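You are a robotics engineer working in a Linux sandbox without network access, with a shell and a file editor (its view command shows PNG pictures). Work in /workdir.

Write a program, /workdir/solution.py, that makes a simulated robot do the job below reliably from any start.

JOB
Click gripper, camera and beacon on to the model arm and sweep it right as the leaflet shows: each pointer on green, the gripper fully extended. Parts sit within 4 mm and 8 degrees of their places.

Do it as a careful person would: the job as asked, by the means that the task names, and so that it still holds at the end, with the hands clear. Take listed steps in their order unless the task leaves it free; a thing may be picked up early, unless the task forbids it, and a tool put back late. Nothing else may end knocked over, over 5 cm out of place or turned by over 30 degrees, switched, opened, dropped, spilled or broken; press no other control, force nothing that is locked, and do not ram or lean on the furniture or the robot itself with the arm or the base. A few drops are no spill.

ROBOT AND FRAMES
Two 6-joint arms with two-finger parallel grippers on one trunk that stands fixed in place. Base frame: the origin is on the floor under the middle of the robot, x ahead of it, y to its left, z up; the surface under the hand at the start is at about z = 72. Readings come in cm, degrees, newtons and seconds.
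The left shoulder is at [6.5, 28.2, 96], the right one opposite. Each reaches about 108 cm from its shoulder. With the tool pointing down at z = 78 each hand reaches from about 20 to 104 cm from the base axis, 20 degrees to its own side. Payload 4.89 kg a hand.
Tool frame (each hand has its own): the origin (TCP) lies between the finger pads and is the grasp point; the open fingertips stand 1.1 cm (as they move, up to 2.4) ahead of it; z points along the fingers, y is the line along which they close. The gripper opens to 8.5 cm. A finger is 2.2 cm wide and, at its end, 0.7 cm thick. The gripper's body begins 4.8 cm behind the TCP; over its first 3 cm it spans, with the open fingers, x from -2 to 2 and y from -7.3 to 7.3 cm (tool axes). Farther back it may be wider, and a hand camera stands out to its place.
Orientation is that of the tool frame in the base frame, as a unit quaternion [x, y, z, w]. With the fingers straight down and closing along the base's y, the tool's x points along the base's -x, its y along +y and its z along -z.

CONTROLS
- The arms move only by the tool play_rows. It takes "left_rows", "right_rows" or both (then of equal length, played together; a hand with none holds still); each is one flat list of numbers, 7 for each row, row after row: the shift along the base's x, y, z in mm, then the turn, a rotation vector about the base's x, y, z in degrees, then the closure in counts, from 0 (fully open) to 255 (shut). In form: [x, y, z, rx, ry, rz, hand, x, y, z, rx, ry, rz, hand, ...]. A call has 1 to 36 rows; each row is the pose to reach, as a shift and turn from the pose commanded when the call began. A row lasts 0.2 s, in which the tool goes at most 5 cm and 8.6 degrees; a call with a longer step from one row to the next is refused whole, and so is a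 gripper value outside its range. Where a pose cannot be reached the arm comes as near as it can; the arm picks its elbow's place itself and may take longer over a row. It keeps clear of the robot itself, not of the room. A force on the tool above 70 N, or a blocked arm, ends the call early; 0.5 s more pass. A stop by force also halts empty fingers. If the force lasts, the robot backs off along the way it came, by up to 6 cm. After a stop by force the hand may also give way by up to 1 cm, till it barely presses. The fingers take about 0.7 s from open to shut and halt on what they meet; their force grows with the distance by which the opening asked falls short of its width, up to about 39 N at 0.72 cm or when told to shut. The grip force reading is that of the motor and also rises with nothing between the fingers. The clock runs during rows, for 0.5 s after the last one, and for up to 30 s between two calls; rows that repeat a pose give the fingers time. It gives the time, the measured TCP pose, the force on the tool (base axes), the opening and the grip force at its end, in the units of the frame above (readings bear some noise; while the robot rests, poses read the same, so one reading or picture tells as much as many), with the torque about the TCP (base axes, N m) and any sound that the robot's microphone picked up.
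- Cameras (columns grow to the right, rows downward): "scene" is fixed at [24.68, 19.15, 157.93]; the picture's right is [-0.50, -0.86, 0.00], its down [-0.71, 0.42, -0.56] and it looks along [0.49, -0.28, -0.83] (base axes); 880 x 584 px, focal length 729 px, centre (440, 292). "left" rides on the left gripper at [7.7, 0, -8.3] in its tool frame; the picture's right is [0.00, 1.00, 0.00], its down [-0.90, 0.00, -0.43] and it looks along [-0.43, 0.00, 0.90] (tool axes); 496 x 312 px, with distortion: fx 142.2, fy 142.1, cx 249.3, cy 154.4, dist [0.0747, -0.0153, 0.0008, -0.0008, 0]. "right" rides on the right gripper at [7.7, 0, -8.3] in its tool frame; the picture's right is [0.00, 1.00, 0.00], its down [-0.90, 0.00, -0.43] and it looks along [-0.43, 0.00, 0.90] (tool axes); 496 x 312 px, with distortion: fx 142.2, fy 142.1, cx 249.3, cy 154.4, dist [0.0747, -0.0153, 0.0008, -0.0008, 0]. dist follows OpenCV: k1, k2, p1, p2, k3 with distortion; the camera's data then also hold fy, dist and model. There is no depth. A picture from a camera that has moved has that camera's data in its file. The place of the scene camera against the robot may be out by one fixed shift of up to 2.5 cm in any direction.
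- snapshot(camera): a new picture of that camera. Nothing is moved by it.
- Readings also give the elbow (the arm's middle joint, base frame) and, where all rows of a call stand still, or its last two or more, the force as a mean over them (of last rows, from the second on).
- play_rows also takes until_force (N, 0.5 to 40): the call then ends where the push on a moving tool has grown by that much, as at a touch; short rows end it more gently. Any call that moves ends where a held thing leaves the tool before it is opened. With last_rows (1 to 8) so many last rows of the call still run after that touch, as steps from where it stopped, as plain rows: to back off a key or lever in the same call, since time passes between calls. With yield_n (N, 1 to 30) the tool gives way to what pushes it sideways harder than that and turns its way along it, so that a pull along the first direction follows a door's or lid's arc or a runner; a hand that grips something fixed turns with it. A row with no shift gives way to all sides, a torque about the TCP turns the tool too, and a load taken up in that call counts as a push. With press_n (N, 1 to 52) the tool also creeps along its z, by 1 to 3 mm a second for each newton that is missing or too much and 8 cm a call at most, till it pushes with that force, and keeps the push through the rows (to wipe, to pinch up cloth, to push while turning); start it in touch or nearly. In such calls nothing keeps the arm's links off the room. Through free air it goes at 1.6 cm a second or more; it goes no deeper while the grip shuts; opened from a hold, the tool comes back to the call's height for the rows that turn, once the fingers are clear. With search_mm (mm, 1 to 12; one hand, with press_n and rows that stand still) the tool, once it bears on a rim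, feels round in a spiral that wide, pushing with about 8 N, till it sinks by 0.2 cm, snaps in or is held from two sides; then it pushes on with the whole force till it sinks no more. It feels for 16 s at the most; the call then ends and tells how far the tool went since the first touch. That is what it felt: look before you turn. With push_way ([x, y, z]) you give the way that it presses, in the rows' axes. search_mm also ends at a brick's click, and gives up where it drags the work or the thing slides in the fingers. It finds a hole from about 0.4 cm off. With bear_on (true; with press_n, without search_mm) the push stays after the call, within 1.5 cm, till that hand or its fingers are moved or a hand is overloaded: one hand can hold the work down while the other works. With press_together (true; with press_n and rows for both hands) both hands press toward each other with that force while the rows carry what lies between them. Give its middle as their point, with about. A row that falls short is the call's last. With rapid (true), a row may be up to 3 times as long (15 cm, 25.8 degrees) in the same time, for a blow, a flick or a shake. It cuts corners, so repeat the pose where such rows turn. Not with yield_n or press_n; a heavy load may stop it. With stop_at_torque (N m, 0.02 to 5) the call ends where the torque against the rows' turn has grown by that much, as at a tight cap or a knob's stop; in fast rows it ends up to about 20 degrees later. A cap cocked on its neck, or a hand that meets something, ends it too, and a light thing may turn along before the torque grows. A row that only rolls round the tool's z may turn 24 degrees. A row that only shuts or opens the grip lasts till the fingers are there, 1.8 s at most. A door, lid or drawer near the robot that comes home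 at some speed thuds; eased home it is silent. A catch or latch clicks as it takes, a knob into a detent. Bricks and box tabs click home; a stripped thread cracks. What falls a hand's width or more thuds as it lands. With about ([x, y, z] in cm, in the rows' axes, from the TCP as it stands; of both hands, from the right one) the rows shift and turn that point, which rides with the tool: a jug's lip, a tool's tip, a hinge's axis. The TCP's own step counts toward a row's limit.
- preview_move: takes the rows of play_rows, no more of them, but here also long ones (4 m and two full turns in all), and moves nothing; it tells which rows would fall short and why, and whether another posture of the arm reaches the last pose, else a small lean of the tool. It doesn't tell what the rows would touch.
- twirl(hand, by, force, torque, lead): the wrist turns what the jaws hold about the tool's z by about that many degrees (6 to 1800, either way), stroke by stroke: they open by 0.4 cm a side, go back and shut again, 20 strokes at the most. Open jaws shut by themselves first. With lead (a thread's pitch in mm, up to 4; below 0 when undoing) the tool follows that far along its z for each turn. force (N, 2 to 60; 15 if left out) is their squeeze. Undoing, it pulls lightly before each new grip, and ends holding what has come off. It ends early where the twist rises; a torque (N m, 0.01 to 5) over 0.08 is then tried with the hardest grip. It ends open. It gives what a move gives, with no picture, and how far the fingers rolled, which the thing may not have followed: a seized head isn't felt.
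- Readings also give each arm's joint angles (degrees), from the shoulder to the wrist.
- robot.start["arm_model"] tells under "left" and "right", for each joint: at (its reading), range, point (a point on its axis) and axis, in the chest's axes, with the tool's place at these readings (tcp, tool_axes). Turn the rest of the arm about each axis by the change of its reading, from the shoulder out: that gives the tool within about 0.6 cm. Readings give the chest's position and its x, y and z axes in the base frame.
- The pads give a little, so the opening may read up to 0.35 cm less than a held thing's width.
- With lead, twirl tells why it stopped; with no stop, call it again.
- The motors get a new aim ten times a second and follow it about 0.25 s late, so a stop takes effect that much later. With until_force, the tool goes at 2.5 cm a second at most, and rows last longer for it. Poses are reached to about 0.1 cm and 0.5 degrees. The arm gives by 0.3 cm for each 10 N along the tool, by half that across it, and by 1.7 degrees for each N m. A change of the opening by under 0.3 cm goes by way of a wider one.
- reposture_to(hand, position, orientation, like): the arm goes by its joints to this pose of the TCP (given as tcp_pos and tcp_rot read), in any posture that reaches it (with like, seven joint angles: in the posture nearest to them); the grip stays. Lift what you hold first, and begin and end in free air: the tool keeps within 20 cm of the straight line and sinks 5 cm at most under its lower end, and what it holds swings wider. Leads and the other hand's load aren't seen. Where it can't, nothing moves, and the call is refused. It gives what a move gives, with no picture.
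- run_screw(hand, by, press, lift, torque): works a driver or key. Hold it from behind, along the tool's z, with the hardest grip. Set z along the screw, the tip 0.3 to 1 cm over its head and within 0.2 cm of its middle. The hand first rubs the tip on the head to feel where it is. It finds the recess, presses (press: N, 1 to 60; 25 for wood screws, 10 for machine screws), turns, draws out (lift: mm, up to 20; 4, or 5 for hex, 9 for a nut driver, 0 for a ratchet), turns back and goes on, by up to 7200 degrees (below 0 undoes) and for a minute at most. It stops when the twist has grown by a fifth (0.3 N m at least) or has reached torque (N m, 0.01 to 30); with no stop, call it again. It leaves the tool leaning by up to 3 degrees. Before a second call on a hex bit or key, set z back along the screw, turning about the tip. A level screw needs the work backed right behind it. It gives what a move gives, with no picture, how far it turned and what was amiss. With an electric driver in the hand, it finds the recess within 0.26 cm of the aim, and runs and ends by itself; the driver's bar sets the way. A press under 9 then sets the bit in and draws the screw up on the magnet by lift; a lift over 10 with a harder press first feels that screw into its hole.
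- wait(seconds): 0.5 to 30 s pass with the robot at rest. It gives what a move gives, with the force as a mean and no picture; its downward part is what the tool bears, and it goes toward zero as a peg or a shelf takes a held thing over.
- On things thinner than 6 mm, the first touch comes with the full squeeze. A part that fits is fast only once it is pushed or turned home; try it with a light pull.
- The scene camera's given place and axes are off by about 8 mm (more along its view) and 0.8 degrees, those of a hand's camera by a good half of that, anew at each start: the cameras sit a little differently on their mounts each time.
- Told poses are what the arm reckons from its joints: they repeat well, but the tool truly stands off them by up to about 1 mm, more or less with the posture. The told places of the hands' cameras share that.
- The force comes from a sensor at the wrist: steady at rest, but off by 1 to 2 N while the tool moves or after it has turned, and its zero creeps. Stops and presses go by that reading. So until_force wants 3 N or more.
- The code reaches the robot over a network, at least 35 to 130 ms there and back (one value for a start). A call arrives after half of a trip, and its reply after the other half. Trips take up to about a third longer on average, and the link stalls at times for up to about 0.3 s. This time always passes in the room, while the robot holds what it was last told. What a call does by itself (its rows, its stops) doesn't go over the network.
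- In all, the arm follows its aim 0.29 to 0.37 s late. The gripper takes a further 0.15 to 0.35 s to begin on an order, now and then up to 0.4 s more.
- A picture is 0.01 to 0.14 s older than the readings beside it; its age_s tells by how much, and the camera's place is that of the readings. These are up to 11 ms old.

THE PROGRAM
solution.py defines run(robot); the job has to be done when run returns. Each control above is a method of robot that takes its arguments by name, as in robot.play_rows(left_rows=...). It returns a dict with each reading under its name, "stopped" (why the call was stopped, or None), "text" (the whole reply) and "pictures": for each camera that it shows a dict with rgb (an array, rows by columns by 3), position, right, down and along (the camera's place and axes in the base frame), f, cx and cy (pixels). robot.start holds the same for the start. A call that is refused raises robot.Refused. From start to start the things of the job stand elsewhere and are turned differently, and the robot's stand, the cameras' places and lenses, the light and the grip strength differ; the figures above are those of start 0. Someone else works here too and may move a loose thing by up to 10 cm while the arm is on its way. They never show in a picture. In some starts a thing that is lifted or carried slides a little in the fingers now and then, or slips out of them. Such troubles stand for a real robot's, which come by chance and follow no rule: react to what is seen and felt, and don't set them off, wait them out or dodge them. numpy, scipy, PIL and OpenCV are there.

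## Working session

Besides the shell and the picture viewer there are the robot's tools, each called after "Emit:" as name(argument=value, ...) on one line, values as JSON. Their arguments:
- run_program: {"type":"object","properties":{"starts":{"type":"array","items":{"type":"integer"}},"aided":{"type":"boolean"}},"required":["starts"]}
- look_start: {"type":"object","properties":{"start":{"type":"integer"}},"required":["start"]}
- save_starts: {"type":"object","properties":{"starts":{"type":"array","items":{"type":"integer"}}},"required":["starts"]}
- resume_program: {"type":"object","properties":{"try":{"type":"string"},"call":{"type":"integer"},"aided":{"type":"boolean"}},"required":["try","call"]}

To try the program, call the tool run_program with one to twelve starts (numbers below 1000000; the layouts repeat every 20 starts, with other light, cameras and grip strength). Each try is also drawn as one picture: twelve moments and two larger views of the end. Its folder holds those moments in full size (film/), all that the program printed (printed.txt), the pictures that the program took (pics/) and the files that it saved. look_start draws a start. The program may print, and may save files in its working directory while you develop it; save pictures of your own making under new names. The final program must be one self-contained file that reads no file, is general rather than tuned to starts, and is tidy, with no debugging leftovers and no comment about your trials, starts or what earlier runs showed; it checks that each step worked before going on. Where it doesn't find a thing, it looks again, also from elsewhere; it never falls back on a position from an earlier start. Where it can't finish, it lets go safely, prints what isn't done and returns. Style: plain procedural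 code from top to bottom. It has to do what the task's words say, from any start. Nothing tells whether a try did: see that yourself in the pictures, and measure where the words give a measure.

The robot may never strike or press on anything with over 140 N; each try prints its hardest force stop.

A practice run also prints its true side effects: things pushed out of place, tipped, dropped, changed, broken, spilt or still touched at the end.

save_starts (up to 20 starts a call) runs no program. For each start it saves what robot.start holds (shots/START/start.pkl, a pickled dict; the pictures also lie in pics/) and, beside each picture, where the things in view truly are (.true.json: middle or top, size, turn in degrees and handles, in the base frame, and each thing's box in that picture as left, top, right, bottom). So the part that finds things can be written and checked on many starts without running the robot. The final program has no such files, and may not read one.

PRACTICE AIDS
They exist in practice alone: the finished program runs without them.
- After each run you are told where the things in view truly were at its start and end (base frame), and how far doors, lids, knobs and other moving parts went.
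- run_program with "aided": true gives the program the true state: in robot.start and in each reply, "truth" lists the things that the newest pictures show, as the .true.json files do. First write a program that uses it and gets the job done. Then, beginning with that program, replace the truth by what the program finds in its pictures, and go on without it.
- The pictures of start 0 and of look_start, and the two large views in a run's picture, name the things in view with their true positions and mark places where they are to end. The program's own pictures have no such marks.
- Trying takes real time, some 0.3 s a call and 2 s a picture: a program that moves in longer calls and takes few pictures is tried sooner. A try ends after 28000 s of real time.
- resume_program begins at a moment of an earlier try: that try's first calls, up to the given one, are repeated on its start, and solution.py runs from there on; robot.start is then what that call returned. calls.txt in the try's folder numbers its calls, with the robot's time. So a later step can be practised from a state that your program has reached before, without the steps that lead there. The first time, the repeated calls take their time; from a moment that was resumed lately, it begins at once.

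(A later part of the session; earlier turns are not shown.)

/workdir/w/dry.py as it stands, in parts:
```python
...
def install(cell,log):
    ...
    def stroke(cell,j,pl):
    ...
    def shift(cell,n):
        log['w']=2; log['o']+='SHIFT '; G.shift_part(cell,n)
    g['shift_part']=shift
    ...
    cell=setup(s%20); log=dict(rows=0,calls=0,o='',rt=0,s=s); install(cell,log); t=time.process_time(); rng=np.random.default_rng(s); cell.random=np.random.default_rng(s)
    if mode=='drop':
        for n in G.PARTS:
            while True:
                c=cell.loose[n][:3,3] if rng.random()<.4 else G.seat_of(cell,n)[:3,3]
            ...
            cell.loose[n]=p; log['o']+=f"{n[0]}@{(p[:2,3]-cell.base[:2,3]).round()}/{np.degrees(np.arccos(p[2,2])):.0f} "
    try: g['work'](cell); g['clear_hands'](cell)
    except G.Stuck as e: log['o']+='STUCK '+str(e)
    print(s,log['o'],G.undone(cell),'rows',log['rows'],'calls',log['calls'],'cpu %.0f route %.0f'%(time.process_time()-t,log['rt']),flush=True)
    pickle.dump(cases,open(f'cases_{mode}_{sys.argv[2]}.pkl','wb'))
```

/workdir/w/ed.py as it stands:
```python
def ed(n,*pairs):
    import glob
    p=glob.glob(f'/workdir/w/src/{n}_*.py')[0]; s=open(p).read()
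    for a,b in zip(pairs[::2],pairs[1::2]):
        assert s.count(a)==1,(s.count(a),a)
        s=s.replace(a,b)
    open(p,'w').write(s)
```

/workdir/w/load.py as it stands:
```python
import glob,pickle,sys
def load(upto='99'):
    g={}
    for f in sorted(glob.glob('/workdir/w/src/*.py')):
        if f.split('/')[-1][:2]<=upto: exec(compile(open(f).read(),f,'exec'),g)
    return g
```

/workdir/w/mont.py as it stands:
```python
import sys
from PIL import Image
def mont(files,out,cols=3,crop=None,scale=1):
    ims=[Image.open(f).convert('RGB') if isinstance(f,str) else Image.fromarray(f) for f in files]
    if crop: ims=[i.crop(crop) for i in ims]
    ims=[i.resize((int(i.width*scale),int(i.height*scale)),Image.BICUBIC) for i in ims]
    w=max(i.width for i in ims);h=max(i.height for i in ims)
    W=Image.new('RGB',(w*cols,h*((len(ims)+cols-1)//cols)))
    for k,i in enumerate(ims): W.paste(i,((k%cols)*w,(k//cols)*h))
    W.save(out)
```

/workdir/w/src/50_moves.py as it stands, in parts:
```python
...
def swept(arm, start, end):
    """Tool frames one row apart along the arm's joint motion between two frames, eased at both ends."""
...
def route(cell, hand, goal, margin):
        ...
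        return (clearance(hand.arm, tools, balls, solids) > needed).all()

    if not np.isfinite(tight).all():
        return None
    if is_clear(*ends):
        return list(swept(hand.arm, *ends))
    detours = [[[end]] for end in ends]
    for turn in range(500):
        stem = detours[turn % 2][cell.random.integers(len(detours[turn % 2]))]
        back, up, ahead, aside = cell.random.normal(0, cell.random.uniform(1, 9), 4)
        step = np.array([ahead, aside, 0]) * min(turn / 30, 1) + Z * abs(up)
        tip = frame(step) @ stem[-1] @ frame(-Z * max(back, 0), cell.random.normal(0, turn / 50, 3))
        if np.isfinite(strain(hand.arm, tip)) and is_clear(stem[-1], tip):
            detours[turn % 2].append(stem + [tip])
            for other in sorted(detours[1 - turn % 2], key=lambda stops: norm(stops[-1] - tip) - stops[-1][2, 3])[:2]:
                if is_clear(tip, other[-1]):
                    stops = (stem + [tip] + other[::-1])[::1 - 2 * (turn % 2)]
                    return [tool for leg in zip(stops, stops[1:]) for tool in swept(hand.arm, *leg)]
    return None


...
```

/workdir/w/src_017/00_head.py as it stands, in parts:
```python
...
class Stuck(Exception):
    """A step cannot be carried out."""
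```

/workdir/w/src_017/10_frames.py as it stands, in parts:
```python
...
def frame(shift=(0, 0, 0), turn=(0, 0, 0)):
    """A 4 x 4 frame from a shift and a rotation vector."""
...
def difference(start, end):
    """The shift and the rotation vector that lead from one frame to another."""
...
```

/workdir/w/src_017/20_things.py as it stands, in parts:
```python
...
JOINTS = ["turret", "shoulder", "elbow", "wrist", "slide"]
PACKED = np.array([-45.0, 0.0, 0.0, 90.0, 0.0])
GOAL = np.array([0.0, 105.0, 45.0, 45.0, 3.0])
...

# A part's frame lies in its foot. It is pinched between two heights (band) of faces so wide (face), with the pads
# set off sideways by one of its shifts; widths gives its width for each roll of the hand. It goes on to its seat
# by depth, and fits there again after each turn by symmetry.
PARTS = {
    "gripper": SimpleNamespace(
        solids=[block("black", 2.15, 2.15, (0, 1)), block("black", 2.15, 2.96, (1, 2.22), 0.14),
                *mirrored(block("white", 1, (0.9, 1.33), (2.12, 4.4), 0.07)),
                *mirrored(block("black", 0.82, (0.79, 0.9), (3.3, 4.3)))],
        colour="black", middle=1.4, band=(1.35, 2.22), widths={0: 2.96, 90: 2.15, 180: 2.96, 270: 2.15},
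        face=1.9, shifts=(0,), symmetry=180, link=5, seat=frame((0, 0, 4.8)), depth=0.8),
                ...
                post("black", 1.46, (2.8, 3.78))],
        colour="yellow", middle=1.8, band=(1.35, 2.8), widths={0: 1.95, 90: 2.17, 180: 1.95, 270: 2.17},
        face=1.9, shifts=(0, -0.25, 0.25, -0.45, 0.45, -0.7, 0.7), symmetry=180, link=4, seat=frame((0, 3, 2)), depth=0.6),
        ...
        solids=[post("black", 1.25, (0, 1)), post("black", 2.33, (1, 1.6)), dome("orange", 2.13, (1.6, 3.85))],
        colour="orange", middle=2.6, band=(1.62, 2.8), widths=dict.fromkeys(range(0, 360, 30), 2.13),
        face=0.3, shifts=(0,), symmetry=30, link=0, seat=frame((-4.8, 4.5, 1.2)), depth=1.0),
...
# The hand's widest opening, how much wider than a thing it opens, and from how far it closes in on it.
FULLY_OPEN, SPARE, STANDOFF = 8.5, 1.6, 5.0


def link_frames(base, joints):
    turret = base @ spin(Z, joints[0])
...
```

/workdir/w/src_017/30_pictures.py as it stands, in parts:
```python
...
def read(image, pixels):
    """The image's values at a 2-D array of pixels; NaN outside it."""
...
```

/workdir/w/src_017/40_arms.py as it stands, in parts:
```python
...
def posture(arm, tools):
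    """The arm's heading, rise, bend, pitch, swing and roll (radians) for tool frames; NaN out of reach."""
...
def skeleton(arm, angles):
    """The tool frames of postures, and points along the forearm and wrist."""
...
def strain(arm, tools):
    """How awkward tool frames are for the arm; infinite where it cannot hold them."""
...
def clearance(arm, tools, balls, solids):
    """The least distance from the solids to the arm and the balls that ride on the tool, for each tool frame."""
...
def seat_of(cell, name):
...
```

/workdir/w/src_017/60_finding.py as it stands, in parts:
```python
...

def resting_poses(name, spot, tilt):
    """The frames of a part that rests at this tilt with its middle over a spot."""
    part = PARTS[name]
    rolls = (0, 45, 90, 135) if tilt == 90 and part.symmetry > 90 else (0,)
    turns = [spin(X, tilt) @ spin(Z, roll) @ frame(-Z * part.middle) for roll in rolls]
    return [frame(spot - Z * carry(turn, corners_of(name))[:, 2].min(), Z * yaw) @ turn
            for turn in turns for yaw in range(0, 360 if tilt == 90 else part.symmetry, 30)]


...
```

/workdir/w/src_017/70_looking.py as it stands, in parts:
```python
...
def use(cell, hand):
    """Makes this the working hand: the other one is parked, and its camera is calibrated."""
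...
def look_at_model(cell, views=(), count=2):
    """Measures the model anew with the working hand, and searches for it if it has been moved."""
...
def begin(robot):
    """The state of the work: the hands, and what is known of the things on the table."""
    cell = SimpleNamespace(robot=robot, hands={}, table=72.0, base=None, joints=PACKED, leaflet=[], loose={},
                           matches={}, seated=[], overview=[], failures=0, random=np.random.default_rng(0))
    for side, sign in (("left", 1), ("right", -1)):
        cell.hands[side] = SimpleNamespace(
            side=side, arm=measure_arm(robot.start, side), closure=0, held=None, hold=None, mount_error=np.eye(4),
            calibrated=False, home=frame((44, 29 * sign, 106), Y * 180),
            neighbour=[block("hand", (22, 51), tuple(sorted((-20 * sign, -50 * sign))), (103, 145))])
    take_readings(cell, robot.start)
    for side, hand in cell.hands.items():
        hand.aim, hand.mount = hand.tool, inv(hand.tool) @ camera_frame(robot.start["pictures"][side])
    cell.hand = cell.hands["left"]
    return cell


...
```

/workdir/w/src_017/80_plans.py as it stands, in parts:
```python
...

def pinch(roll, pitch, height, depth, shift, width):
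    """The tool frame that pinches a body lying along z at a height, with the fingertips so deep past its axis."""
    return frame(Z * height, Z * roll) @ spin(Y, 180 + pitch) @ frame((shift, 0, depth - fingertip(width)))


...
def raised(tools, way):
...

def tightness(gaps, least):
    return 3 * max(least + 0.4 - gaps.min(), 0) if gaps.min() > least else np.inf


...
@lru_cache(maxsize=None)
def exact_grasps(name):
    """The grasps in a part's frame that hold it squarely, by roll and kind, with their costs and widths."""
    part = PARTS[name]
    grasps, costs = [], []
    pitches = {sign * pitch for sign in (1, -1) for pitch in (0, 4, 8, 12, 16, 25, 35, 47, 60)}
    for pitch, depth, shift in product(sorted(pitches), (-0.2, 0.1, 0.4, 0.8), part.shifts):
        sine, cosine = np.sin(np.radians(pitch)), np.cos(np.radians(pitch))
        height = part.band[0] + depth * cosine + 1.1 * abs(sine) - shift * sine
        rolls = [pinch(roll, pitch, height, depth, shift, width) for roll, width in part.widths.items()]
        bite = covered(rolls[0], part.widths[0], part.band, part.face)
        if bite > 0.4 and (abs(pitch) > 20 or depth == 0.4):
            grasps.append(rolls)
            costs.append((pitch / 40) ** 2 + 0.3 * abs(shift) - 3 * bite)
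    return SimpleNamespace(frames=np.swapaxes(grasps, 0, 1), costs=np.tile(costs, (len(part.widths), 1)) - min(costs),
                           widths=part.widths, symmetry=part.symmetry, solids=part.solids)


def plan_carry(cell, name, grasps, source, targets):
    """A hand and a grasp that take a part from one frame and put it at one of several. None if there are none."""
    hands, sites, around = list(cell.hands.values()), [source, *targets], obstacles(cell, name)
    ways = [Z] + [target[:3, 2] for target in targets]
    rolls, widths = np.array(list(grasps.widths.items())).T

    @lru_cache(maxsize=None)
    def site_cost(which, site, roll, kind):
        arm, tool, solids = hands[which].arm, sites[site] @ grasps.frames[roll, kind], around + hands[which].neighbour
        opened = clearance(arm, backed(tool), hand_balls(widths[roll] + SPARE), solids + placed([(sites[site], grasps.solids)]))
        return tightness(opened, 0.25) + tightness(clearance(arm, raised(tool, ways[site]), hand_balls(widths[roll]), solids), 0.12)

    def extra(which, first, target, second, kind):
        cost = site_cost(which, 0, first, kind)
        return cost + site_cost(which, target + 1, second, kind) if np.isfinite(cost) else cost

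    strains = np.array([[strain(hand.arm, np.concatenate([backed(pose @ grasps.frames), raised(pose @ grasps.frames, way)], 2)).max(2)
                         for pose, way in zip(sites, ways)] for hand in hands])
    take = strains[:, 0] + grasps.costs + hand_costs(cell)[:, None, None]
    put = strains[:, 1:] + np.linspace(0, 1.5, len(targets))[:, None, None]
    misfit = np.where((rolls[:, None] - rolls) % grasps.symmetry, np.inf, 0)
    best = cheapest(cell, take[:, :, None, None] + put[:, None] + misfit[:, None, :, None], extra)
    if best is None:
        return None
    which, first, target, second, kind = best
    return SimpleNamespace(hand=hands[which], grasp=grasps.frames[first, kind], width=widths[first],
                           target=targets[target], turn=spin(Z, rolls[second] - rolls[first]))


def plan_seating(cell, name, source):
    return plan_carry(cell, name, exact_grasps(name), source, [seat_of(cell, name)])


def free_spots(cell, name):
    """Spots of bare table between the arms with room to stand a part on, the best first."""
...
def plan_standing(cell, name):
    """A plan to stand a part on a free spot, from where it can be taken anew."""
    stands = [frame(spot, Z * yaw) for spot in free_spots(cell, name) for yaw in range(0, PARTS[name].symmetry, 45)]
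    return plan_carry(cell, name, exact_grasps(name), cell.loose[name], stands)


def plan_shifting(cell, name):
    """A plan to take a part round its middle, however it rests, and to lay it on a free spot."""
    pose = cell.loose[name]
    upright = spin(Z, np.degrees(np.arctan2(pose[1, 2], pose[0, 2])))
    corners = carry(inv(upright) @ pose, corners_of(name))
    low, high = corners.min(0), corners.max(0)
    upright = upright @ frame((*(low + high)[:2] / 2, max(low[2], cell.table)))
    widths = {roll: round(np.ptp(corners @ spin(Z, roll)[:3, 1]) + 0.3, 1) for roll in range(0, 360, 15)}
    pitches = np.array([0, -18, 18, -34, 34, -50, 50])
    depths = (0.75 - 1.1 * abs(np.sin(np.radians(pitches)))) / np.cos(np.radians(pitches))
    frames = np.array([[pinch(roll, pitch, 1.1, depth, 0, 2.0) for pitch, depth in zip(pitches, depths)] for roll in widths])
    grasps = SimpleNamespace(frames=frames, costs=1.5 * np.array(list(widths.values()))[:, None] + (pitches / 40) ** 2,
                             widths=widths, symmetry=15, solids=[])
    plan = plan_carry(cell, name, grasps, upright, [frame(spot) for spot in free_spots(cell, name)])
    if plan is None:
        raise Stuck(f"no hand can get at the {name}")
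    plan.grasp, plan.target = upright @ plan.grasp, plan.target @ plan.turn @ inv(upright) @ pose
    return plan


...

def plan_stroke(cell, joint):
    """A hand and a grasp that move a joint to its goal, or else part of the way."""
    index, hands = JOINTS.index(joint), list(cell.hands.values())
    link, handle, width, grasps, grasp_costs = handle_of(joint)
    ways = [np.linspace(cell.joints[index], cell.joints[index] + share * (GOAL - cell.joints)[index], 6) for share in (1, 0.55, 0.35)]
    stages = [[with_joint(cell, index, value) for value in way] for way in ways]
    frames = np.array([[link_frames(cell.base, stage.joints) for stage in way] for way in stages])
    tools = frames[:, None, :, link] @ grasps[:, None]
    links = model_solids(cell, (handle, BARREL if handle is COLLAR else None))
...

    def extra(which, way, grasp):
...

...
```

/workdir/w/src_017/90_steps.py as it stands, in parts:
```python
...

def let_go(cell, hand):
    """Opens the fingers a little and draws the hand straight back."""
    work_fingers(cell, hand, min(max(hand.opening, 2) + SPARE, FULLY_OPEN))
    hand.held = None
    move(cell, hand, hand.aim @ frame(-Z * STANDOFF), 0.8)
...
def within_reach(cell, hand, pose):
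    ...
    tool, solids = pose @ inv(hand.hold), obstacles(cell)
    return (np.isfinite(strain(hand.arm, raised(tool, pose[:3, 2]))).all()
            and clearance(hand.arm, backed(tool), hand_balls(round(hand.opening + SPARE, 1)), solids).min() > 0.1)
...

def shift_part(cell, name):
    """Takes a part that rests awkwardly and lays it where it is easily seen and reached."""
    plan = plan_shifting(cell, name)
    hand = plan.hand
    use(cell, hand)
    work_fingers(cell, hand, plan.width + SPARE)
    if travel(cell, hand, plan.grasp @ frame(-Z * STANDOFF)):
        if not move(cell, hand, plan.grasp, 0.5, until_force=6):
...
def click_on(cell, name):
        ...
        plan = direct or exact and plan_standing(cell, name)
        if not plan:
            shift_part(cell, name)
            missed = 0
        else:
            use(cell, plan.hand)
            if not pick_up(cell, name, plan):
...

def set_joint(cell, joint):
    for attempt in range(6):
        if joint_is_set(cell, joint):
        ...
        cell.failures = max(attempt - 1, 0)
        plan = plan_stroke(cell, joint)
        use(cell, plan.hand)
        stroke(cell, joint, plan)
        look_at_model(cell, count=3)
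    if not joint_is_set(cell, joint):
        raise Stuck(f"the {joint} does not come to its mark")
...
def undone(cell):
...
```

```bash
cd /workdir/w; export OMP_NUM_THREADS=1 OPENBLAS_NUM_THREADS=1; python - <<'E'
from rp import *
import glob
g=load('99'); G=SimpleNamespace(**g)
allc=[]
for f in ['c17.pkl','c19.pkl']+sorted(glob.glob('cases_*.pkl')):
  for c in pickle.load(open(f,'rb')):
    n,solids,balls,arm,a,b=c
    if allc and np.allclose(allc[-1][4],a) and np.allclose(allc[-1][5],b): continue
    allc.append(c)
    print(n,arm.foot[1].round(),a[:3,3],a[:3,2],b[:3,3],b[:3,2],np.degrees(G.posture(arm,np.array([a,b]))).round().tolist(),G.clearance(arm,np.array([a,b]),balls,solids))
pickle.dump(allc,open('hard.pkl','wb'))
E
```

```text
102 42.0 [55.92 -0.23 79.42] [-0.    0.21 -0.98] [87.18  0.99 91.55] [ 0.14  0.14 -0.98] [[-32.0, 51.0, 89.0, -7.0, 10.0, -123.0], [-21.0, 22.0, 18.0, 5.0, 11.0, -66.0]] [3.33 0.45]
169 42.0 [ 71.4  -12.34  86.74] [ 0.97  0.19 -0.18] [ 44.  29. 106.] [ 0.  0. -1.] [[-44.0, 18.0, 63.0, 72.0, 54.0, 123.0], [1.0, 105.0, 115.0, 0.0, -0.0, 1.0]] [2.74 4.  ]
22 42.0 [62.24 -2.01 79.85] [-0.    0.45 -0.89] [60.37 -6.09 76.46] [ 0.23  0.88 -0.42] [[-34.0, 39.0, 67.0, -16.0, 22.0, -127.0], [-46.0, 18.0, 40.0, -48.0, 51.0, 35.0]] [2.54 1.94]
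22 42.0 [59.42  0.74 79.85] [ 0.45  0.   -0.89] [60.37 -6.09 76.46] [ 0.23  0.88 -0.42] [[-31.0, 52.0, 107.0, 23.0, 13.0, -28.0], [-46.0, 18.0, 40.0, -48.0, 51.0, 35.0]] [2.89 1.94]
22 42.0 [62.24 -2.01 79.85] [-0.    0.45 -0.89] [60.37 -6.09 76.46] [ 0.23  0.88 -0.42] [[-34.0, 39.0, 67.0, -16.0, 22.0, -127.0], [-46.0, 18.0, 40.0, -48.0, 51.0, 35.0]] [2.54 1.94]
25 42.0 [64.06  2.05 79.25] [-0.39 -0.22 -0.89] [58.57 -4.66 76.24] [ 0.42  0.73 -0.54] [[-17.0, 42.0, 73.0, -19.0, -19.0, 136.0], [-47.0, 31.0, 70.0, -24.0, 54.0, 61.0]] [3.44 2.72]
43 -42.0 [59.52  1.33 79.38] [ 0.39 -0.22 -0.89] [60.29  6.4  76.35] [ 0.23 -0.88 -0.42] [[36.0, 49.0, 96.0, 11.0, -24.0, 64.0], [46.0, 17.0, 38.0, -48.0, -51.0, -35.0]] [3.15 2.21]
43 -42.0 [63.44  2.41 79.38] [-0.22 -0.39 -0.89] [60.29  6.4  76.47] [ 0.23 -0.88 -0.42] [[31.0, 33.0, 53.0, -24.0, -12.0, 154.0], [46.0, 17.0, 38.0, -48.0, -51.0, -35.0]] [3.14 2.09]
43 -42.0 [62.05 -0.6  79.98] [-0.    0.11 -0.99] [60.29  6.4  76.35] [ 0.23 -0.88 -0.42] [[23.0, 51.0, 91.0, 3.0, 6.0, -67.0], [46.0, 17.0, 38.0, -48.0, -51.0, -35.0]] [3.53 2.21]
7 42.0 [61.34 -7.37 86.78] [ 0.97  0.19 -0.18] [67.49 -9.02 94.23] [-0.   -0.23 -0.97] [[-47.0, 27.0, 86.0, 71.0, 56.0, -59.0], [-26.0, 49.0, 66.0, 6.0, -12.0, -117.0]] [2.74 2.55]
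7 -42.0 [ 62.25 -23.49  88.22] [ 0.82  0.54 -0.17] [ 62.99 -20.41  98.22] [ 0.39 -0.22 -0.9 ] [[-13.0, 37.0, 130.0, 76.0, 46.0, 4.0], [15.0, 76.0, 108.0, 19.0, -18.0, 42.0]] [1.47 3.99]
8 -42.0 [72.54 -1.61 94.17] [-0.    0.23 -0.97] [67.25 -1.88 85.53] [ 0.82 -0.31 -0.48] [[17.0, 51.0, 69.0, 4.0, 13.0, 108.0], [37.0, 39.0, 96.0, 45.0, -48.0, -64.0]] [4.   2.16]
12 -42.0 [72.04  2.86 97.78] [ 0.13 -0.63 -0.77] [ 72.5  -18.88  97.09] [-0.    0.87 -0.48] [[35.0, 29.0, 24.0, -18.0, -36.0, -117.0], [-10.0, 59.0, 90.0, -17.0, 59.0, 70.0]] [3.23 1.29]
19 42.0 [ 71.34 -12.37  86.78] [ 0.97  0.19 -0.18] [ 70.81 -10.54  96.5 ] [ 0.61 -0.2  -0.77] [[-44.0, 18.0, 63.0, 72.0, 53.0, 123.0], [-32.0, 51.0, 83.0, 39.0, 9.0, 114.0]] [2.74 3.76]
```

```bash
cd /workdir/w; export OMP_NUM_THREADS=1 OPENBLAS_NUM_THREADS=1; cat > rt.py <<'E'
from rp import *
import time,sys
g=load('99'); G=SimpleNamespace(**g); globals().update({k:v for k,v in g.items() if not k.startswith('__')})
def route(rng,arm,solids,balls,a,goal,V):
    ends=np.array([a,goal]); tight=clearance(arm,ends,balls,solids); cnt=[0]
    def is_clear(first, second):
        cnt[0]+=1
        tools = swept(arm, first, second)
        away = norm(tools[:, None, :3, 3] - ends[:, :3, 3], axis=-1)
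        needed = np.minimum((np.minimum(0.6 * tight, tight - 0.25) + 0.15 * away).min(1), 2.2)
        return (clearance(arm, tools, balls, solids) > needed).all()
    if is_clear(*ends): return 1,1
    detours = [[[end]] for end in ends]
    for turn in range(500):
        mine,theirs=detours[turn%2],detours[1-turn%2]
        if V&1: stem=max((mine[k] for k in rng.integers(len(mine),size=2)),key=lambda s:norm(s[-1]-s[0]))
        else: stem = mine[rng.integers(len(mine))]
        back, up, ahead, aside = rng.normal(0, rng.uniform(1, 10), 4)
        step = np.array([ahead, aside, 0]) * min(turn / 30, 1) + Z * abs(up)
        tip = frame(step) @ stem[-1] @ frame(-Z * max(back, 0))
        if V&2 and len(stem)>1 and np.isfinite(strain(arm, tip)):
            q=posture(arm,tip); tip=skeleton(arm,q+rng.uniform(-1,1,6).clip(0)*(posture(arm,ends[1-turn%2])-q)*[0,0,0,1,1,1])[0]
        if V&4 and len(stem)>1:
            tip=tip@frame(turn=rng.uniform(-1,1,3).clip(0)*0+ (inv(tip)[:3,:3]@difference(tip,ends[1-turn%2])[1])*max(rng.uniform(-.6,.6),0))
        if np.isfinite(strain(arm, tip)) and is_clear(stem[-1], tip):
            mine.append(stem + [tip])
            if V&8: others=[max(theirs,key=lambda s:s[-1][2,3]),theirs[rng.integers(len(theirs))]]
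            else: others=sorted(theirs, key=lambda stops: norm(stops[-1] - tip) - stops[-1][2, 3])[:2]
            for other in others:
                if is_clear(tip, other[-1]):
                    stops = (stem + [tip] + other[::-1])
                    return sum(len(swept(arm,*l)) for l in zip(stops,stops[1:])),cnt[0]
    return None,cnt[0]
cases=pickle.load(open('hard.pkl','rb'))
for V in map(int,sys.argv[1:]):
    o=[]
    for n,solids,balls,arm,a,b in [cases[k] for k in (0,1,2,3,5,6,7,9,10,12,13)]:
        r=[route(np.random.default_rng(s),arm,solids,balls,a,b,V) for s in range(3)]
        o.append('/'.join(f"{c}" if l else 'X' for l,c in r)+'(%d)'%np.mean([l or 0 for l,c in r]))
    print(V,*o,flush=True)
E
(timeout 500 python rt.py 1 3 11 > p1.txt 2>&1 &); timeout 500 python rt.py 2 5 9 > p2.txt 2>&1; sleep 15; cat p1.txt p2.txt
```

```text
1 35/24/35(40) X/X/232(29) X/X/X(0) X/X/X(0) 129/70/252(67) X/X/X(0) X/X/X(0) 96/89/51(70) 89/110/59(72) 29/93/23(87) X/X/267(28)
3 26/28/62(56) 470/69/630(124) X/X/X(0) X/X/X(0) X/X/X(0) X/X/X(0) X/X/X(0) 46/76/179(86) 64/114/172(89) 32/38/17(84) 426/67/140(86)
11 36/52/85(60) 560/72/X(107) X/X/X(0) X/X/X(0) X/621/759(81) X/X/X(0) X/X/X(0) 176/80/121(106) 62/65/61(95) 40/54/40(100) X/75/X(15)
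2 27/18/34(43) 134/50/X(59) X/X/X(0) X/X/X(0) X/475/467(36) X/X/X(0) X/X/X(0) 116/110/129(102) 120/54/56(89) 19/40/58(85) 728/50/674(65)
5 57/11/37(45) X/447/325(77) X/X/X(0) X/X/X(0) X/X/X(0) X/X/X(0) X/X/X(0) 122/124/54(73) 99/55/47(64) 17/48/20(106) X/440/330(45)
9 48/33/26(50) X/X/95(21) X/X/X(0) X/X/X(0) 156/252/528(77) X/X/X(0) X/X/X(0) 61/184/47(75) 114/68/166(82) 36/47/52(91) X/X/224(8)
```

```bash
cd /workdir/w; export OMP_NUM_THREADS=1 OPENBLAS_NUM_THREADS=1; python - <<'E'
from ed import ed
ed(50,'''        stem = detours[turn % 2][cell.random.integers(len(detours[turn % 2]))]
        back, up, ahead, aside = cell.random.normal(0, cell.random.uniform(1, 9), 4)
''','''        own, others = detours[turn % 2], detours[1 - turn % 2]
        stem = max((own[k] for k in cell.random.integers(len(own), size=2)), key=lambda stops: norm(stops[-1] - stops[0]))
        back, up, ahead, aside = cell.random.normal(0, cell.random.uniform(1, 10), 4)
''','''            detours[turn % 2].append(stem + [tip])
            for other in sorted(detours[1 - turn % 2], key''','''            own.append(stem + [tip])
            for other in sorted(others, key''')
ed(70,'(103, 145))','(0, 145))')
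# low grasps, upside-down parts, turret swing
ed(20,'''It is pinched between two heights (band) of faces so wide (face), with the pads
# set off sideways by one of its shifts; widths gives its width for each roll of the hand. It goes on to its seat
# by depth, and fits there again after each turn by symmetry.''','''It is pinched between two heights (band) of faces so wide (face), with the pads
# set off sideways by one of its shifts and no lower than its floor; widths gives its width for each roll of the
# hand. It goes on to its seat by depth, and fits there again after each turn by symmetry.''',
'band=(1.35, 2.22)','band=(1.0, 2.22), floor=0.4','band=(1.35, 2.8)','band=(0.62, 2.8), floor=0.4','band=(1.62, 2.8)','band=(1.62, 2.8), floor=1.62',
'''FULLY_OPEN, SPARE, STANDOFF = 8.5, 1.6, 5.0
''','''FULLY_OPEN, SPARE, STANDOFF = 8.5, 1.6, 5.0
# Fingers that stay this high over a part's foot clear its seat and the block in which it may stand.
HIGH_FLOOR = 1.35
''')
ed(80,'''def exact_grasps(name):
    """The grasps in a part's frame that hold it squarely, by roll and kind, with their costs and widths."""
    part = PARTS[name]
    grasps, costs = [], []
    pitches = {sign * pitch for sign in (1, -1) for pitch in (0, 4, 8, 12, 16, 25, 35, 47, 60)}
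    for pitch, depth, shift in product(sorted(pitches), (-0.2, 0.1, 0.4, 0.8), part.shifts):
        sine, cosine = np.sin(np.radians(pitch)), np.cos(np.radians(pitch))
        height = part.band[0] + depth''','''def exact_grasps(name, pitches, floor):
    """The grasps in a part's frame that hold it squarely, by roll and kind, with their costs and widths."""
    part = PARTS[name]
    grasps, costs = [], []
    pitches = {sign * pitch for sign in (1, -1) for pitch in pitches}
    for pitch, depth, shift in product(sorted(pitches), (-0.2, 0.1, 0.4, 0.8), part.shifts):
        sine, cosine = np.sin(np.radians(pitch)), np.cos(np.radians(pitch))
        height = max(floor, part.floor) + depth''',
'''    return plan_carry(cell, name, exact_grasps(name), source, [seat_of(cell, name)])''',
'''    return plan_carry(cell, name, exact_grasps(name, PITCHES, HIGH_FLOOR), source, [seat_of(cell, name)])''',
'''def pinch(''','''PITCHES = (0, 4, 8, 12, 16, 25, 35, 47, 60)


def pinch(''',
'''    """A plan to stand a part on a free spot, from where it can be taken anew."""
    stands = [frame(spot, Z * yaw) for spot in free_spots(cell, name) for yaw in range(0, PARTS[name].symmetry, 45)]
    return plan_carry(cell, name, exact_grasps(name), cell.loose[name], stands)
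''','''    """A plan to stand a part on a free spot, from where it can be taken anew; one that is upside down is laid there."""
    pose, spots = cell.loose[name], free_spots(cell, name)
    if pose[2, 2] < -0.7:
        targets = [lying for spot in spots[:2] for lying in resting_poses(name, spot, 90, (0, 90))[::2]]
        return plan_carry(cell, name, exact_grasps(name, (120, 135), HIGH_FLOOR), pose, targets)
    targets = [frame(spot, Z * yaw) for spot in spots for yaw in range(0, PARTS[name].symmetry, 45)]
    grasps = exact_grasps(name, PITCHES, HIGH_FLOOR) if pose[2, 2] > 0.7 else exact_grasps(name, (25, 35, 47, 60, 68), 0)
    return plan_carry(cell, name, grasps, pose, targets)
''',
'''    ways = [Z] + [target[:3, 2] for target in targets]
''','''    ways = [Z] + [way_out(target) for target in targets]
''',
'''def tightness(''','''def way_out(pose):
    """The direction in which a part is taken off its seat or off the table."""
    return pose[:3, 2] if pose[2, 2] > 0.7 else Z


def tightness(''',
'''    if plan is None:
        raise Stuck(f"no hand can get at the {name}")
    plan.grasp, plan.target = upright @ plan.grasp, plan.target @ plan.turn @ inv(upright) @ pose
    return plan''','''    if plan:
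        plan.grasp, plan.target = upright @ plan.grasp, plan.target @ plan.turn @ inv(upright) @ pose
    return plan''',
'pitches = np.array([0, -18, 18, -34, 34, -50, 50])','pitches = np.array([0, -18, 18, -34, 34, -48, 48, -60, 60])',
'''def plan_stroke(cell, joint):
    """A hand and a grasp that move a joint to its goal, or else part of the way."""''','''def plan_stroke(cell, joint, goal):
    """A hand and a grasp that move a joint to a goal, or else part of the way."""''',
'share * (GOAL - cell.joints)[index]','share * (goal - cell.joints[index])')
ed(60,'''def resting_poses(name, spot, tilt):
    """The frames of a part that rests at this tilt with its middle over a spot."""
    part = PARTS[name]
    rolls = (0, 45, 90, 135) if tilt == 90 and part.symmetry > 90 else (0,)
''','''def resting_poses(name, spot, tilt, rolls=(0, 45, 90, 135)):
    """The frames of a part that rests at this tilt with its middle over a spot."""
    part = PARTS[name]
    rolls = rolls if tilt == 90 and part.symmetry > 90 else (0,)
''')
ed(90,'raised(tool, pose[:3, 2])','raised(tool, way_out(pose))',
'''def shift_part(cell, name):
    """Takes a part that rests awkwardly and lays it where it is easily seen and reached."""
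    plan = plan_shifting(cell, name)
    hand = plan.hand
''','''def shift_part(cell, name):
    """Takes a part that rests awkwardly and lays it where it is easily seen and reached. False if no hand gets at it."""
    plan = plan_shifting(cell, name)
    if not plan:
        return False
    hand = plan.hand
''','''            let_go(cell, hand)
    cell.matches.pop(name, None)
''','''            let_go(cell, hand)
    cell.matches.pop(name, None)
    return True
''','''        if not plan:
            shift_part(cell, name)
            missed = 0
''','''        if not plan:
            if not shift_part(cell, name):
                move_joint(cell, "turret", PACKED[0] * (0.3 if cell.joints[0] < PACKED[0] * 0.65 else 1))
            missed = 0
''','''def set_joint(cell, joint):
''','''def move_joint(cell, joint, goal):
    plan = plan_stroke(cell, joint, goal)
    use(cell, plan.hand)
    stroke(cell, joint, plan)
    look_at_model(cell, count=3)


def set_joint(cell, joint):
''','''        plan = plan_stroke(cell, joint)
        use(cell, plan.hand)
        stroke(cell, joint, plan)
        look_at_model(cell, count=3)
    if not''','''        move_joint(cell, joint, GOAL[JOINTS.index(joint)])
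    if not''')
s=open('dry.py').read()
s=s.replace("log['o']+='SHIFT '; G.shift_part(cell,n)","r=G.shift_part(cell,n); log['o']+='SHIFT ' if r else 'noshift '; return r").replace("G.undone(cell),","len(G.undone(cell)),")
open('dry.py','w').write(s)
E
grep -n "band" src/*.py | grep -v "^src/20"; (timeout 560 python dry.py drop $(seq 20 34) > p1.txt 2>&1 &) ; timeout 550 python dry.py drop $(seq 35 49) > p2.txt 2>&1; sleep 20; cat p1.txt p2.txt | cut -c1-320
```

```text
src/60_finding.py:116:    middle = frame(carry(hand.hold, Z * np.mean(part.band)))
src/80_plans.py:11:def covered(grasp, width, band, face=0.0):
src/80_plans.py:12:    """How much of a band of the body lies between the pads, as a mean over a face of this width."""
src/80_plans.py:13:    points = np.linspace(*band, 30)[:, None, None] * Z + np.linspace(*span(face), 15)[:, None] * np.cross(Z, grasp[:3, 1])
src/80_plans.py:15:    return np.mean((abs(points[..., 0]) < 1.1) & (points[..., 2] < fingertip(width))) * (band[1] - band[0])
src/80_plans.py:66:        bite = covered(rolls[0], part.widths[0], part.band, part.face)
20 g@[-6. 24.]/90 c@[13. 14.]/90 b@[-7. 27.]/90 SHIFT gl35 gl8 [slow 1.9 m0.1] [slow 2.0 m0.1] SHIFT cr60 cr8 bl25 tul>0 ell>45 wrl>45 shr>105 slr>3  0 rows 3217 calls 333 cpu 35 route 10
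21 g@[10. 10.]/180 c@[ 7. 25.]/180 b@[11. 15.]/90 noshift tul>-14 noshift tul>-45 noshift tul>-14 noshift tul>-45 noshift tul>-14 noshift tul>-45 noshift tul>-14 noshift tul>-45 noshift tul>-14 noshift tul>-45 noshift tul>-14 noshift tul>-45 noshift tul>-14 noshift tul>-45 noshift tul>-14 noshift tul>-45 STUCK the grip
22 g@[ 2. 17.]/90 c@[-18.  19.]/90 b@[-8. 13.]/0 SHIFT gl60 gl8 cl35 cl12 bl4 tul>0 ell>45 wrl>45 shr>105 slr>3  0 rows 2799 calls 311 cpu 14 route 4
23 g@[13. 11.]/90 c@[ 8. 19.]/90 b@[11. 27.]/0 noshift tul>-14 SHIFT gl47 gl0 noshift tul>-45 cl35 cl12 bl4 tul>0 ell>45 wrl>45 shr>105 slr>3  0 rows 3203 calls 359 cpu 32 route 7
24 g@[13. 16.]/90 c@[-1. 30.]/90 b@[-9.  1.]/90 SHIFT gl35 gl8 SHIFT cr35 cr8 SHIFT br35 tur>0 elr>45 wrr>45 shr>105 slr>3  0 rows 3300 calls 347 cpu 37 route 7
25 g@[-19.   1.]/90 c@[-2. 10.]/180 b@[-10.  27.]/0 gr60 gl8 cl120 cr35 cl12 bl4 tul>0 ell>45 wrl>45 shr>105 slr>3  0 rows 2992 calls 319 cpu 21 route 6
26 g@[ 2. 18.]/90 c@[15. 14.]/90 b@[-9. -2.]/90 gl35 gl8 [slow 1.1 m0.1] SHIFT cl60 cl12 br47 tur>0 elr>45 wrr>45 shr>105 slr>3  0 rows 3070 calls 318 cpu 27 route 6
27 g@[12. 12.]/180 c@[-3. 24.]/90 b@[ 8. 34.]/0 gr120 SHIFT gl35 gl4 cl47 cr0 bl4 tul>0 ell>45 wrl>45 shr>105 slr>3  0 rows 3079 calls 334 cpu 18 route 6
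28 g@[11. 17.]/180 c@[-8. 37.]/180 b@[-15.  43.]/0 gl135 SHIFT gl47 gl4 cl120 cl60 cl4 bl4 tul>0 ell>45 wrl>45 shr>105 slr>3  0 rows 3079 calls 344 cpu 15 route 4
29 g@[-11.  17.]/0 c@[-0. 20.]/0 b@[-16.   6.]/90 gl8 cl12 SHIFT SHIFT bl35 tul>0 ell>45 wrl>45 shr>105 slr>3  0 rows 2578 calls 287 cpu 21 route 5
30 g@[ 2. 10.]/90 c@[ 5. 26.]/90 b@[-12.  38.]/90 gl35 gl8 cl35 cl12 bl47 tul>0 ell>45 wrl>45 shr>105 slr>3  0 rows 2607 calls 291 cpu 16 route 5
31 g@[14. 15.]/0 c@[9. 8.]/90 b@[ 6. 40.]/90 SHIFT gr4 [slow 1.3 m0.1] [slow 2.4 m0.1] SHIFT cl47 cr4 bl60 tul>0 ell>45 wrl>45 shr>105 slr>3  0 rows 3208 calls 326 cpu 33 route 11
32 g@[ 7. 19.]/90 c@[11. 12.]/180 b@[-12.  26.]/90 gl35 gl0 SHIFT cl135 cr60 cl4 bl35 tul>0 ell>45 wrl>45 shl>58 shl>105 slr>3  0 rows 3497 calls 364 cpu 26 route 7
33 g@[-17.  -3.]/90 c@[-5. 20.]/180 b@[ 2. 31.]/90 SHIFT gl60 gl4 cl120 cr25 cl8 bl47 tul>0 ell>45 wrl>45 shl>58 shl>105 slr>3  0 rows 3261 calls 352 cpu 21 route 6
34 g@[12. 14.]/90 c@[12. 11.]/0 b@[-21.  26.]/90 gl35 gl0 SHIFT cl0 bl60 tul>0 ell>45 wrl>45 shr>105 slr>3  0 rows 2910 calls 300 cpu 33 route 7
35 g@[15. 14.]/180 c@[-14.  18.]/90 b@[ 6. 35.]/90 noshift tul>-14 noshift tul>-45 noshift tul>-14 noshift tul>-45 noshift tul>-14 noshift tul>-45 noshift tul>-14 noshift tul>-45 noshift tul>-14 noshift tul>-45 noshift tul>-14 noshift tul>-45 noshift tul>-14 noshift tul>-45 noshift tul>-14 noshift tul>-45 STUCK the gri
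36 g@[-15.  10.]/180 c@[-12.  32.]/0 b@[-10.  11.]/0 gl135 gr25 cl12 bl4 tul>0 ell>45 wrl>45 shr>105 slr>3  0 rows 2398 calls 270 cpu 14 route 5
37 g@[11.  7.]/180 c@[10. 11.]/90 b@[-6. 25.]/90 gr135 SHIFT SHIFT gl47 gl8 SHIFT cl35 cr8 SHIFT br35 tur>0 elr>45 wrr>45 shr>105 slr>3  0 rows 3652 calls 391 cpu 31 route 6
38 g@[-5. 20.]/90 c@[ 2. 18.]/90 b@[ 0. 10.]/0 gl35 gl0 cl47 cl0 bl8 tul>0 ell>45 wrl>45 shr>105 slr>3  0 rows 2707 calls 291 cpu 12 route 4
39 g@[-24.  15.]/180 c@[11. 16.]/90 b@[ 1. 41.]/90 gr120 gr25 SHIFT cr47 cr12 bl60 tul>0 elr>45 wrr>45 shr>105 slr>3  0 rows 2957 calls 314 cpu 25 route 6
40 g@[ 8. 10.]/0 c@[11. 13.]/0 b@[-15.  26.]/90 noshift tul>-14 noshift tul>-45 noshift tul>-14 noshift tul>-45 noshift tul>-14 noshift tul>-45 noshift tul>-14 noshift tul>-45 noshift tul>-14 noshift tul>-45 noshift tul>-14 noshift tul>-45 noshift tul>-14 noshift tul>-45 noshift tul>-14 noshift tul>-45 STUCK the grippe
41 g@[10. 11.]/90 c@[ 9. 23.]/90 b@[ 8. 18.]/90 gl60 cl35 cl4 bl25 tul>0 ell>45 wrl>45 shl>58 shl>105 slr>3  0 rows 2870 calls 302 cpu 13 route 5
42 g@[ 9. 16.]/0 c@[11. 17.]/90 b@[-5. 11.]/90 SHIFT gl8 cl47 cl12 SHIFT bl60 tul>0 ell>45 wrl>45 shr>105 slr>3  0 rows 2770 calls 308 cpu 18 route 4
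43 g@[-11.  12.]/90 c@[ 3. 24.]/90 b@[-3. 29.]/90 gr60 gr4 SHIFT cr60 cr8 bl35 tul>0 ell>45 wrl>45 shr>105 slr>3  0 rows 2768 calls 307 cpu 26 route 5
44 g@[-3. 14.]/0 c@[ 5. 20.]/0 b@[-6. 29.]/90 gl8 cl12 bl35 tul>0 ell>45 wrl>45 shr>105 slr>3  0 rows 2213 calls 247 cpu 13 route 4
45 g@[-15.  -1.]/90 c@[12. 21.]/0 b@[-13.  30.]/90 gr60 gl8 cl12 bl60 tul>0 ell>45 wrl>45 shr>105 slr>3  0 rows 2428 calls 273 cpu 13 route 4
46 g@[17. 10.]/90 c@[17. 16.]/0 b@[10. 26.]/0 noshift tul>-14 SHIFT gl47 gl0 cl8 [slow 2.7 m0.1] bl8 tul>0 ell>45 wrl>45 shr>105 slr>3  0 rows 2864 calls 319 cpu 20 route 9
47 g@[13.  5.]/0 c@[11. 15.]/180 b@[-1. 12.]/0 noshift tur>-14 gl12 SHIFT cl120 SHIFT SHIFT SHIFT SHIFT SHIFT cl47 cl12 bl16 tul>0 ell>45 wrl>45 shr>105 slr>3  0 rows 3955 calls 431 cpu 78 route 8
48 g@[ 9. 16.]/0 c@[-12.  26.]/90 b@[ 4. 40.]/90 gl25 cl35 cl4 bl60 tul>0 ell>45 wrl>45 shr>105 slr>3  0 rows 2416 calls 275 cpu 12 route 4
49 g@[-5. 15.]/90 c@[ 7. 14.]/0 b@[16. 26.]/0 gl35 gl8 cl35 cl12 bl4 tul>0 ell>45 wrl>45 shr>105 slr>3  0 rows 2640 calls 292 cpu 26 route 5
```

```bash
cd /workdir/w; export OMP_NUM_THREADS=1 OPENBLAS_NUM_THREADS=1; python - <<'E'
from ed import ed
ed(80,'''                             widths=widths, symmetry=15, solids=[])
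    plan = plan_carry(cell, name, grasps, upright, [frame(spot) for spot in free_spots(cell, name)])
''','''                             widths=widths, symmetry=360, solids=[])
    targets = [frame(spot, Z * yaw) for yaw, spot in product((180, 135, 225, 90, 270, 0), free_spots(cell, name))]
    plan = plan_carry(cell, name, grasps, upright, targets)
''','plan.target @ plan.turn @ inv(upright) @ pose','plan.target @ inv(upright) @ pose',
'however it rests, and to lay it on a free spot."""','however it rests, and to lay it on a free spot, top toward the robot."""')
s=open('dry.py').read()
s=s.replace("""    if mode=='drop':
        for n in G.PARTS:
""","""    if mode=='one':
        names=list(G.PARTS); k=rng.choice([0,0,1,1,2]); cell.seated=names[:k]
        for n in cell.seated: del cell.loose[n]
    if mode!='plain':
        for n in G.PARTS if mode=='drop' else [names[k]]:
""").replace("""    try: g['work'](cell); g['clear_hands'](cell)
""","""    try:
        if mode=='one': g['take_stock'](cell); g['click_on'](cell,names[k])
        else: g['work'](cell); g['clear_hands'](cell)
""")
open('dry.py','w').write(s)
E
(timeout 560 python dry.py one $(seq 100 159) > p1.txt 2>&1 &) ; timeout 550 python dry.py one $(seq 160 219) > p2.txt 2>&1; sleep 25; cat p1.txt p2.txt | sed 's/ [0-9] rows.*cpu/ cpu/; s/route.*//' | cut -c1-150 | paste - - | column -t -s$'\t' | cut -c1-230
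```

```text
bash: column: command not found
```

```bash
cd /workdir/w; cat p1.txt p2.txt | sed 's/ [0-9] rows.*cpu/ cpu/; s/route.*//' | cut -c1-130 | paste -d'|' - - - 
```

```text
100 c@[11. 17.]/90 SHIFT cl35 cl12  cpu 17 |101 g@[-2. 15.]/180 gl135 gr25  cpu 3 |102 c@[12. 20.]/90 SHIFT cr35 cl12  cpu 9 
103 c@[ 3. 21.]/90 SHIFT cl35 cl12  cpu 16 |104 c@[12. 15.]/180 SHIFT cl120 cl60 cl12  cpu 18 |105 g@[-18.   3.]/90 SHIFT gl35 gl8  cpu 3 
106 c@[-3. 29.]/180 cl120 cr25 cl12  cpu 12 |107 g@[11. 21.]/90 SHIFT gl35 gl4  cpu 2 |108 g@[-12.  14.]/90 gl35 gl4  cpu 1 
109 c@[15. 12.]/90 noshift tul>-14 SHIFT cl35  cpu 14 |110 c@[20. 15.]/180 noshift tul>-14 noshift tul>-45 noshift tul>-14 noshift tul>-45 noshift tul>-14 noshift tul>-45 noshift tul>-1|111 c@[-5. 15.]/0 cr4  cpu 2 
112 g@[10. 14.]/0 gl35  cpu 2 |113 g@[-17.  -8.]/0 gl4  cpu 0 |114 g@[11. 15.]/90 SHIFT gr25  cpu 4 
115 c@[10. 19.]/90 SHIFT cl35 cl0  cpu 7 |116 g@[11. 11.]/180 [slow 1.1 m0.1] SHIFT gl120 gr25  cpu 5 |117 g@[-5. 19.]/180 gr120 gr60 gr4  cpu 3 
118 g@[-15.  17.]/90 gl60  cpu 0 |119 c@[ 3. 16.]/90 cl25 cr12  cpu 4 |120 g@[-10.  14.]/180 gl120 gl60 gl8  cpu 2 
121 g@[-7. 13.]/90 gl25  cpu 0 |122 b@[-3. 28.]/90 SHIFT bl35  cpu 3 |123 g@[14.  8.]/90 SHIFT gr35 gr4  cpu 3 
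124 b@[-11.   8.]/90 SHIFT bl35  cpu 3 |125 c@[14. 13.]/180 noshift tul>-14 noshift tul>-45 noshift tul>-14 noshift tul>-45 noshift tul>-14 noshift tul>-45 noshift tul>-1|126 g@[10. 22.]/0 gl8  cpu 1 
127 c@[ 2. 25.]/0 cl4  cpu 2 |128 c@[ 9. 13.]/90 cl47 cl4  cpu 4 |129 c@[ 6. 29.]/180 cl120 cl60 cl12  cpu 8 
130 c@[ 2. 20.]/90 cl60 cl12  cpu 7 |131 c@[14. 18.]/0 cl35 cr4  cpu 11 |132 b@[-11.   4.]/0 bl4  cpu 1 
133 c@[10. 10.]/180 SHIFT cl120 cr35 cl8  cpu 12 |134 c@[ 1. 20.]/0 cl0  cpu 1 |135 c@[-9. 13.]/90 cr35 cr0  cpu 6 
136 b@[ 5. 34.]/0 bl4  cpu 1 |137 c@[-0. 17.]/180 cl135 cl60 cl12  cpu 9 |138 c@[11. 16.]/180 cl135 cr35 cl0  cpu 6 
139 c@[-0. 10.]/180 cl120 cr25 cr12  cpu 7 |140 c@[ 4. 19.]/0 cl12  cpu 4 |141 g@[13. 18.]/90 SHIFT gl35 gl0  cpu 5 
142 g@[ 5. 18.]/0 gl8  cpu 1 |143 b@[-5. 14.]/90 SHIFT bl35  cpu 5 |144 g@[-6. 13.]/90 gl60  cpu 1 
145 c@[13. 20.]/90 cl47 cl12  cpu 8 |146 b@[10. 20.]/90 SHIFT bl35  cpu 3 |147 g@[13. 11.]/180 [slow 6.2 m0.1] SHIFT gl120 gl60 gl4  cpu 12 
148 g@[ 7. 21.]/90 SHIFT gl35 gl4  cpu 1 |149 g@[-13.  19.]/0 gl8  cpu 0 |150 c@[17. 21.]/0 cl12 cl12  cpu 10 
151 c@[-11.  22.]/90 cl60 cr4  cpu 7 |152 c@[14.  6.]/90 noshift tul>-14 noshift tul>-45 noshift tul>-14 noshift tul>-45 noshift tul>-14 noshift tul>-45 noshift tul>-14|153 c@[ 3. 16.]/180 cl135 cr60 cl8  cpu 10 
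154 g@[13.  5.]/90 noshift tul>-14 SHIFT gl35 gl0  cpu 5 |155 g@[-17.   1.]/0 gl8  cpu 1 |156 b@[-5. 21.]/0 bl4  cpu 1 
157 g@[12. 21.]/90 SHIFT gl35 gl8  cpu 2 |158 c@[ 9. 11.]/180 SHIFT cl120 cr35 cl0  cpu 10 |159 b@[ 4. 38.]/90 bl35  cpu 1 
160 g@[-14.  22.]/180 gr120 gr60 gr4  cpu 3 |161 b@[ 9. 29.]/90 SHIFT bl35  cpu 6 |162 c@[-12.   9.]/0 cl12  cpu 3 
163 c@[-6. 26.]/90 SHIFT cl35 cl12  cpu 14 |164 c@[-4. 24.]/0 cl12  cpu 3 |165 c@[-10.  10.]/180 cl120 cr35 cl12  cpu 9 
166 b@[17. 22.]/90 SHIFT bl35  cpu 3 |167 c@[ 6. 32.]/90 cl35 cl4  cpu 9 |168 g@[ 8. 11.]/0 SHIFT gl4  cpu 4 
169 b@[10. 17.]/0 bl16  cpu 2 |170 c@[11. 15.]/0 cl35 cl12  cpu 13 |171 c@[13. 15.]/90 noshift tul>-14 noshift tul>-45 noshift tul>-14 noshift tul>-45 noshift tul>-14 noshift tul>-45 noshift tul>-14
172 g@[12. 12.]/0 [slow 4.1 m0.1] SHIFT gl0  cpu 7 |173 b@[ 5. 31.]/0 bl4  cpu 1 |174 g@[10. 12.]/180 gl135 SHIFT gl47 gl0  cpu 5 
175 c@[-12.  19.]/0 cl0  cpu 1 |176 g@[-16.  18.]/180 gl120 gr25  cpu 1 |177 c@[-4. 16.]/90 cl47 cl12  cpu 4 
178 c@[11. 18.]/90 cl47 cl0  cpu 5 |179 b@[-4. 36.]/90 bl60  cpu 1 |180 g@[-3. 12.]/180 gl135 gl60 gl8  cpu 2 
181 c@[11.  6.]/90 noshift tul>-14 SHIFT cl35 cl4  cpu 23 |182 c@[-6. 16.]/0 cl12  cpu 3 |183 b@[-3. 10.]/90 SHIFT bl35  cpu 3 
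184 g@[13. 12.]/0 noshift tul>-14 gl4  cpu 5 |185 g@[-21.  -0.]/90 gr47 gl8  cpu 2 |186 g@[18. 16.]/90 SHIFT gl35 gl8  cpu 3 
187 c@[-0. 23.]/90 cl35 cl4  cpu 5 |188 c@[-8. 34.]/90 cl47 cl4  cpu 5 |189 g@[-14.  13.]/0 gl8  cpu 0 
190 g@[ 9. 21.]/90 gl60  cpu 1 |191 g@[ 8. 11.]/0 gl60  cpu 2 |192 b@[-13.  35.]/0 bl4  cpu 1 
193 c@[14. 12.]/0 noshift tul>-14 noshift tul>-45 noshift tul>-14 noshift tul>-45 noshift tul>-14 noshift tul>-45 noshift tul>-14 |194 b@[-23.  25.]/90 bl47  cpu 1 |195 g@[-20.  -7.]/0 gr0  cpu 2 
196 g@[-20.   9.]/0 gl8  cpu 0 |197 b@[-12.   6.]/0 bl4  cpu 1 |198 c@[ 7. 19.]/90 SHIFT cl35 cl0  cpu 6 
199 c@[-5. 23.]/90 cr35 cr12  cpu 7 |200 g@[13.  7.]/90 SHIFT gr35 gr4  cpu 6 |201 g@[ 4. 10.]/180 gl135 gr35 gl0  cpu 4 
202 g@[ 8. 10.]/90 SHIFT gl35 gl8  cpu 5 |203 g@[-7. 19.]/90 gl60 gl8  cpu 2 |204 c@[-1. 22.]/0 cl12  cpu 4 
205 c@[ 5. 14.]/180 cl120 cr25 cl12  cpu 12 |206 c@[ 1. 32.]/180 cl120 cr35 cl12  cpu 10 |207 g@[15.  9.]/90 noshift tur>-14 noshift tur>-45 noshift tur>-14 noshift tur>-45 noshift tur>-14 noshift tur>-45 noshift tur>-14
208 b@[-8.  9.]/90 bl60  cpu 2 |209 c@[15. 10.]/0 noshift tul>-14 cr0  cpu 15 |
```

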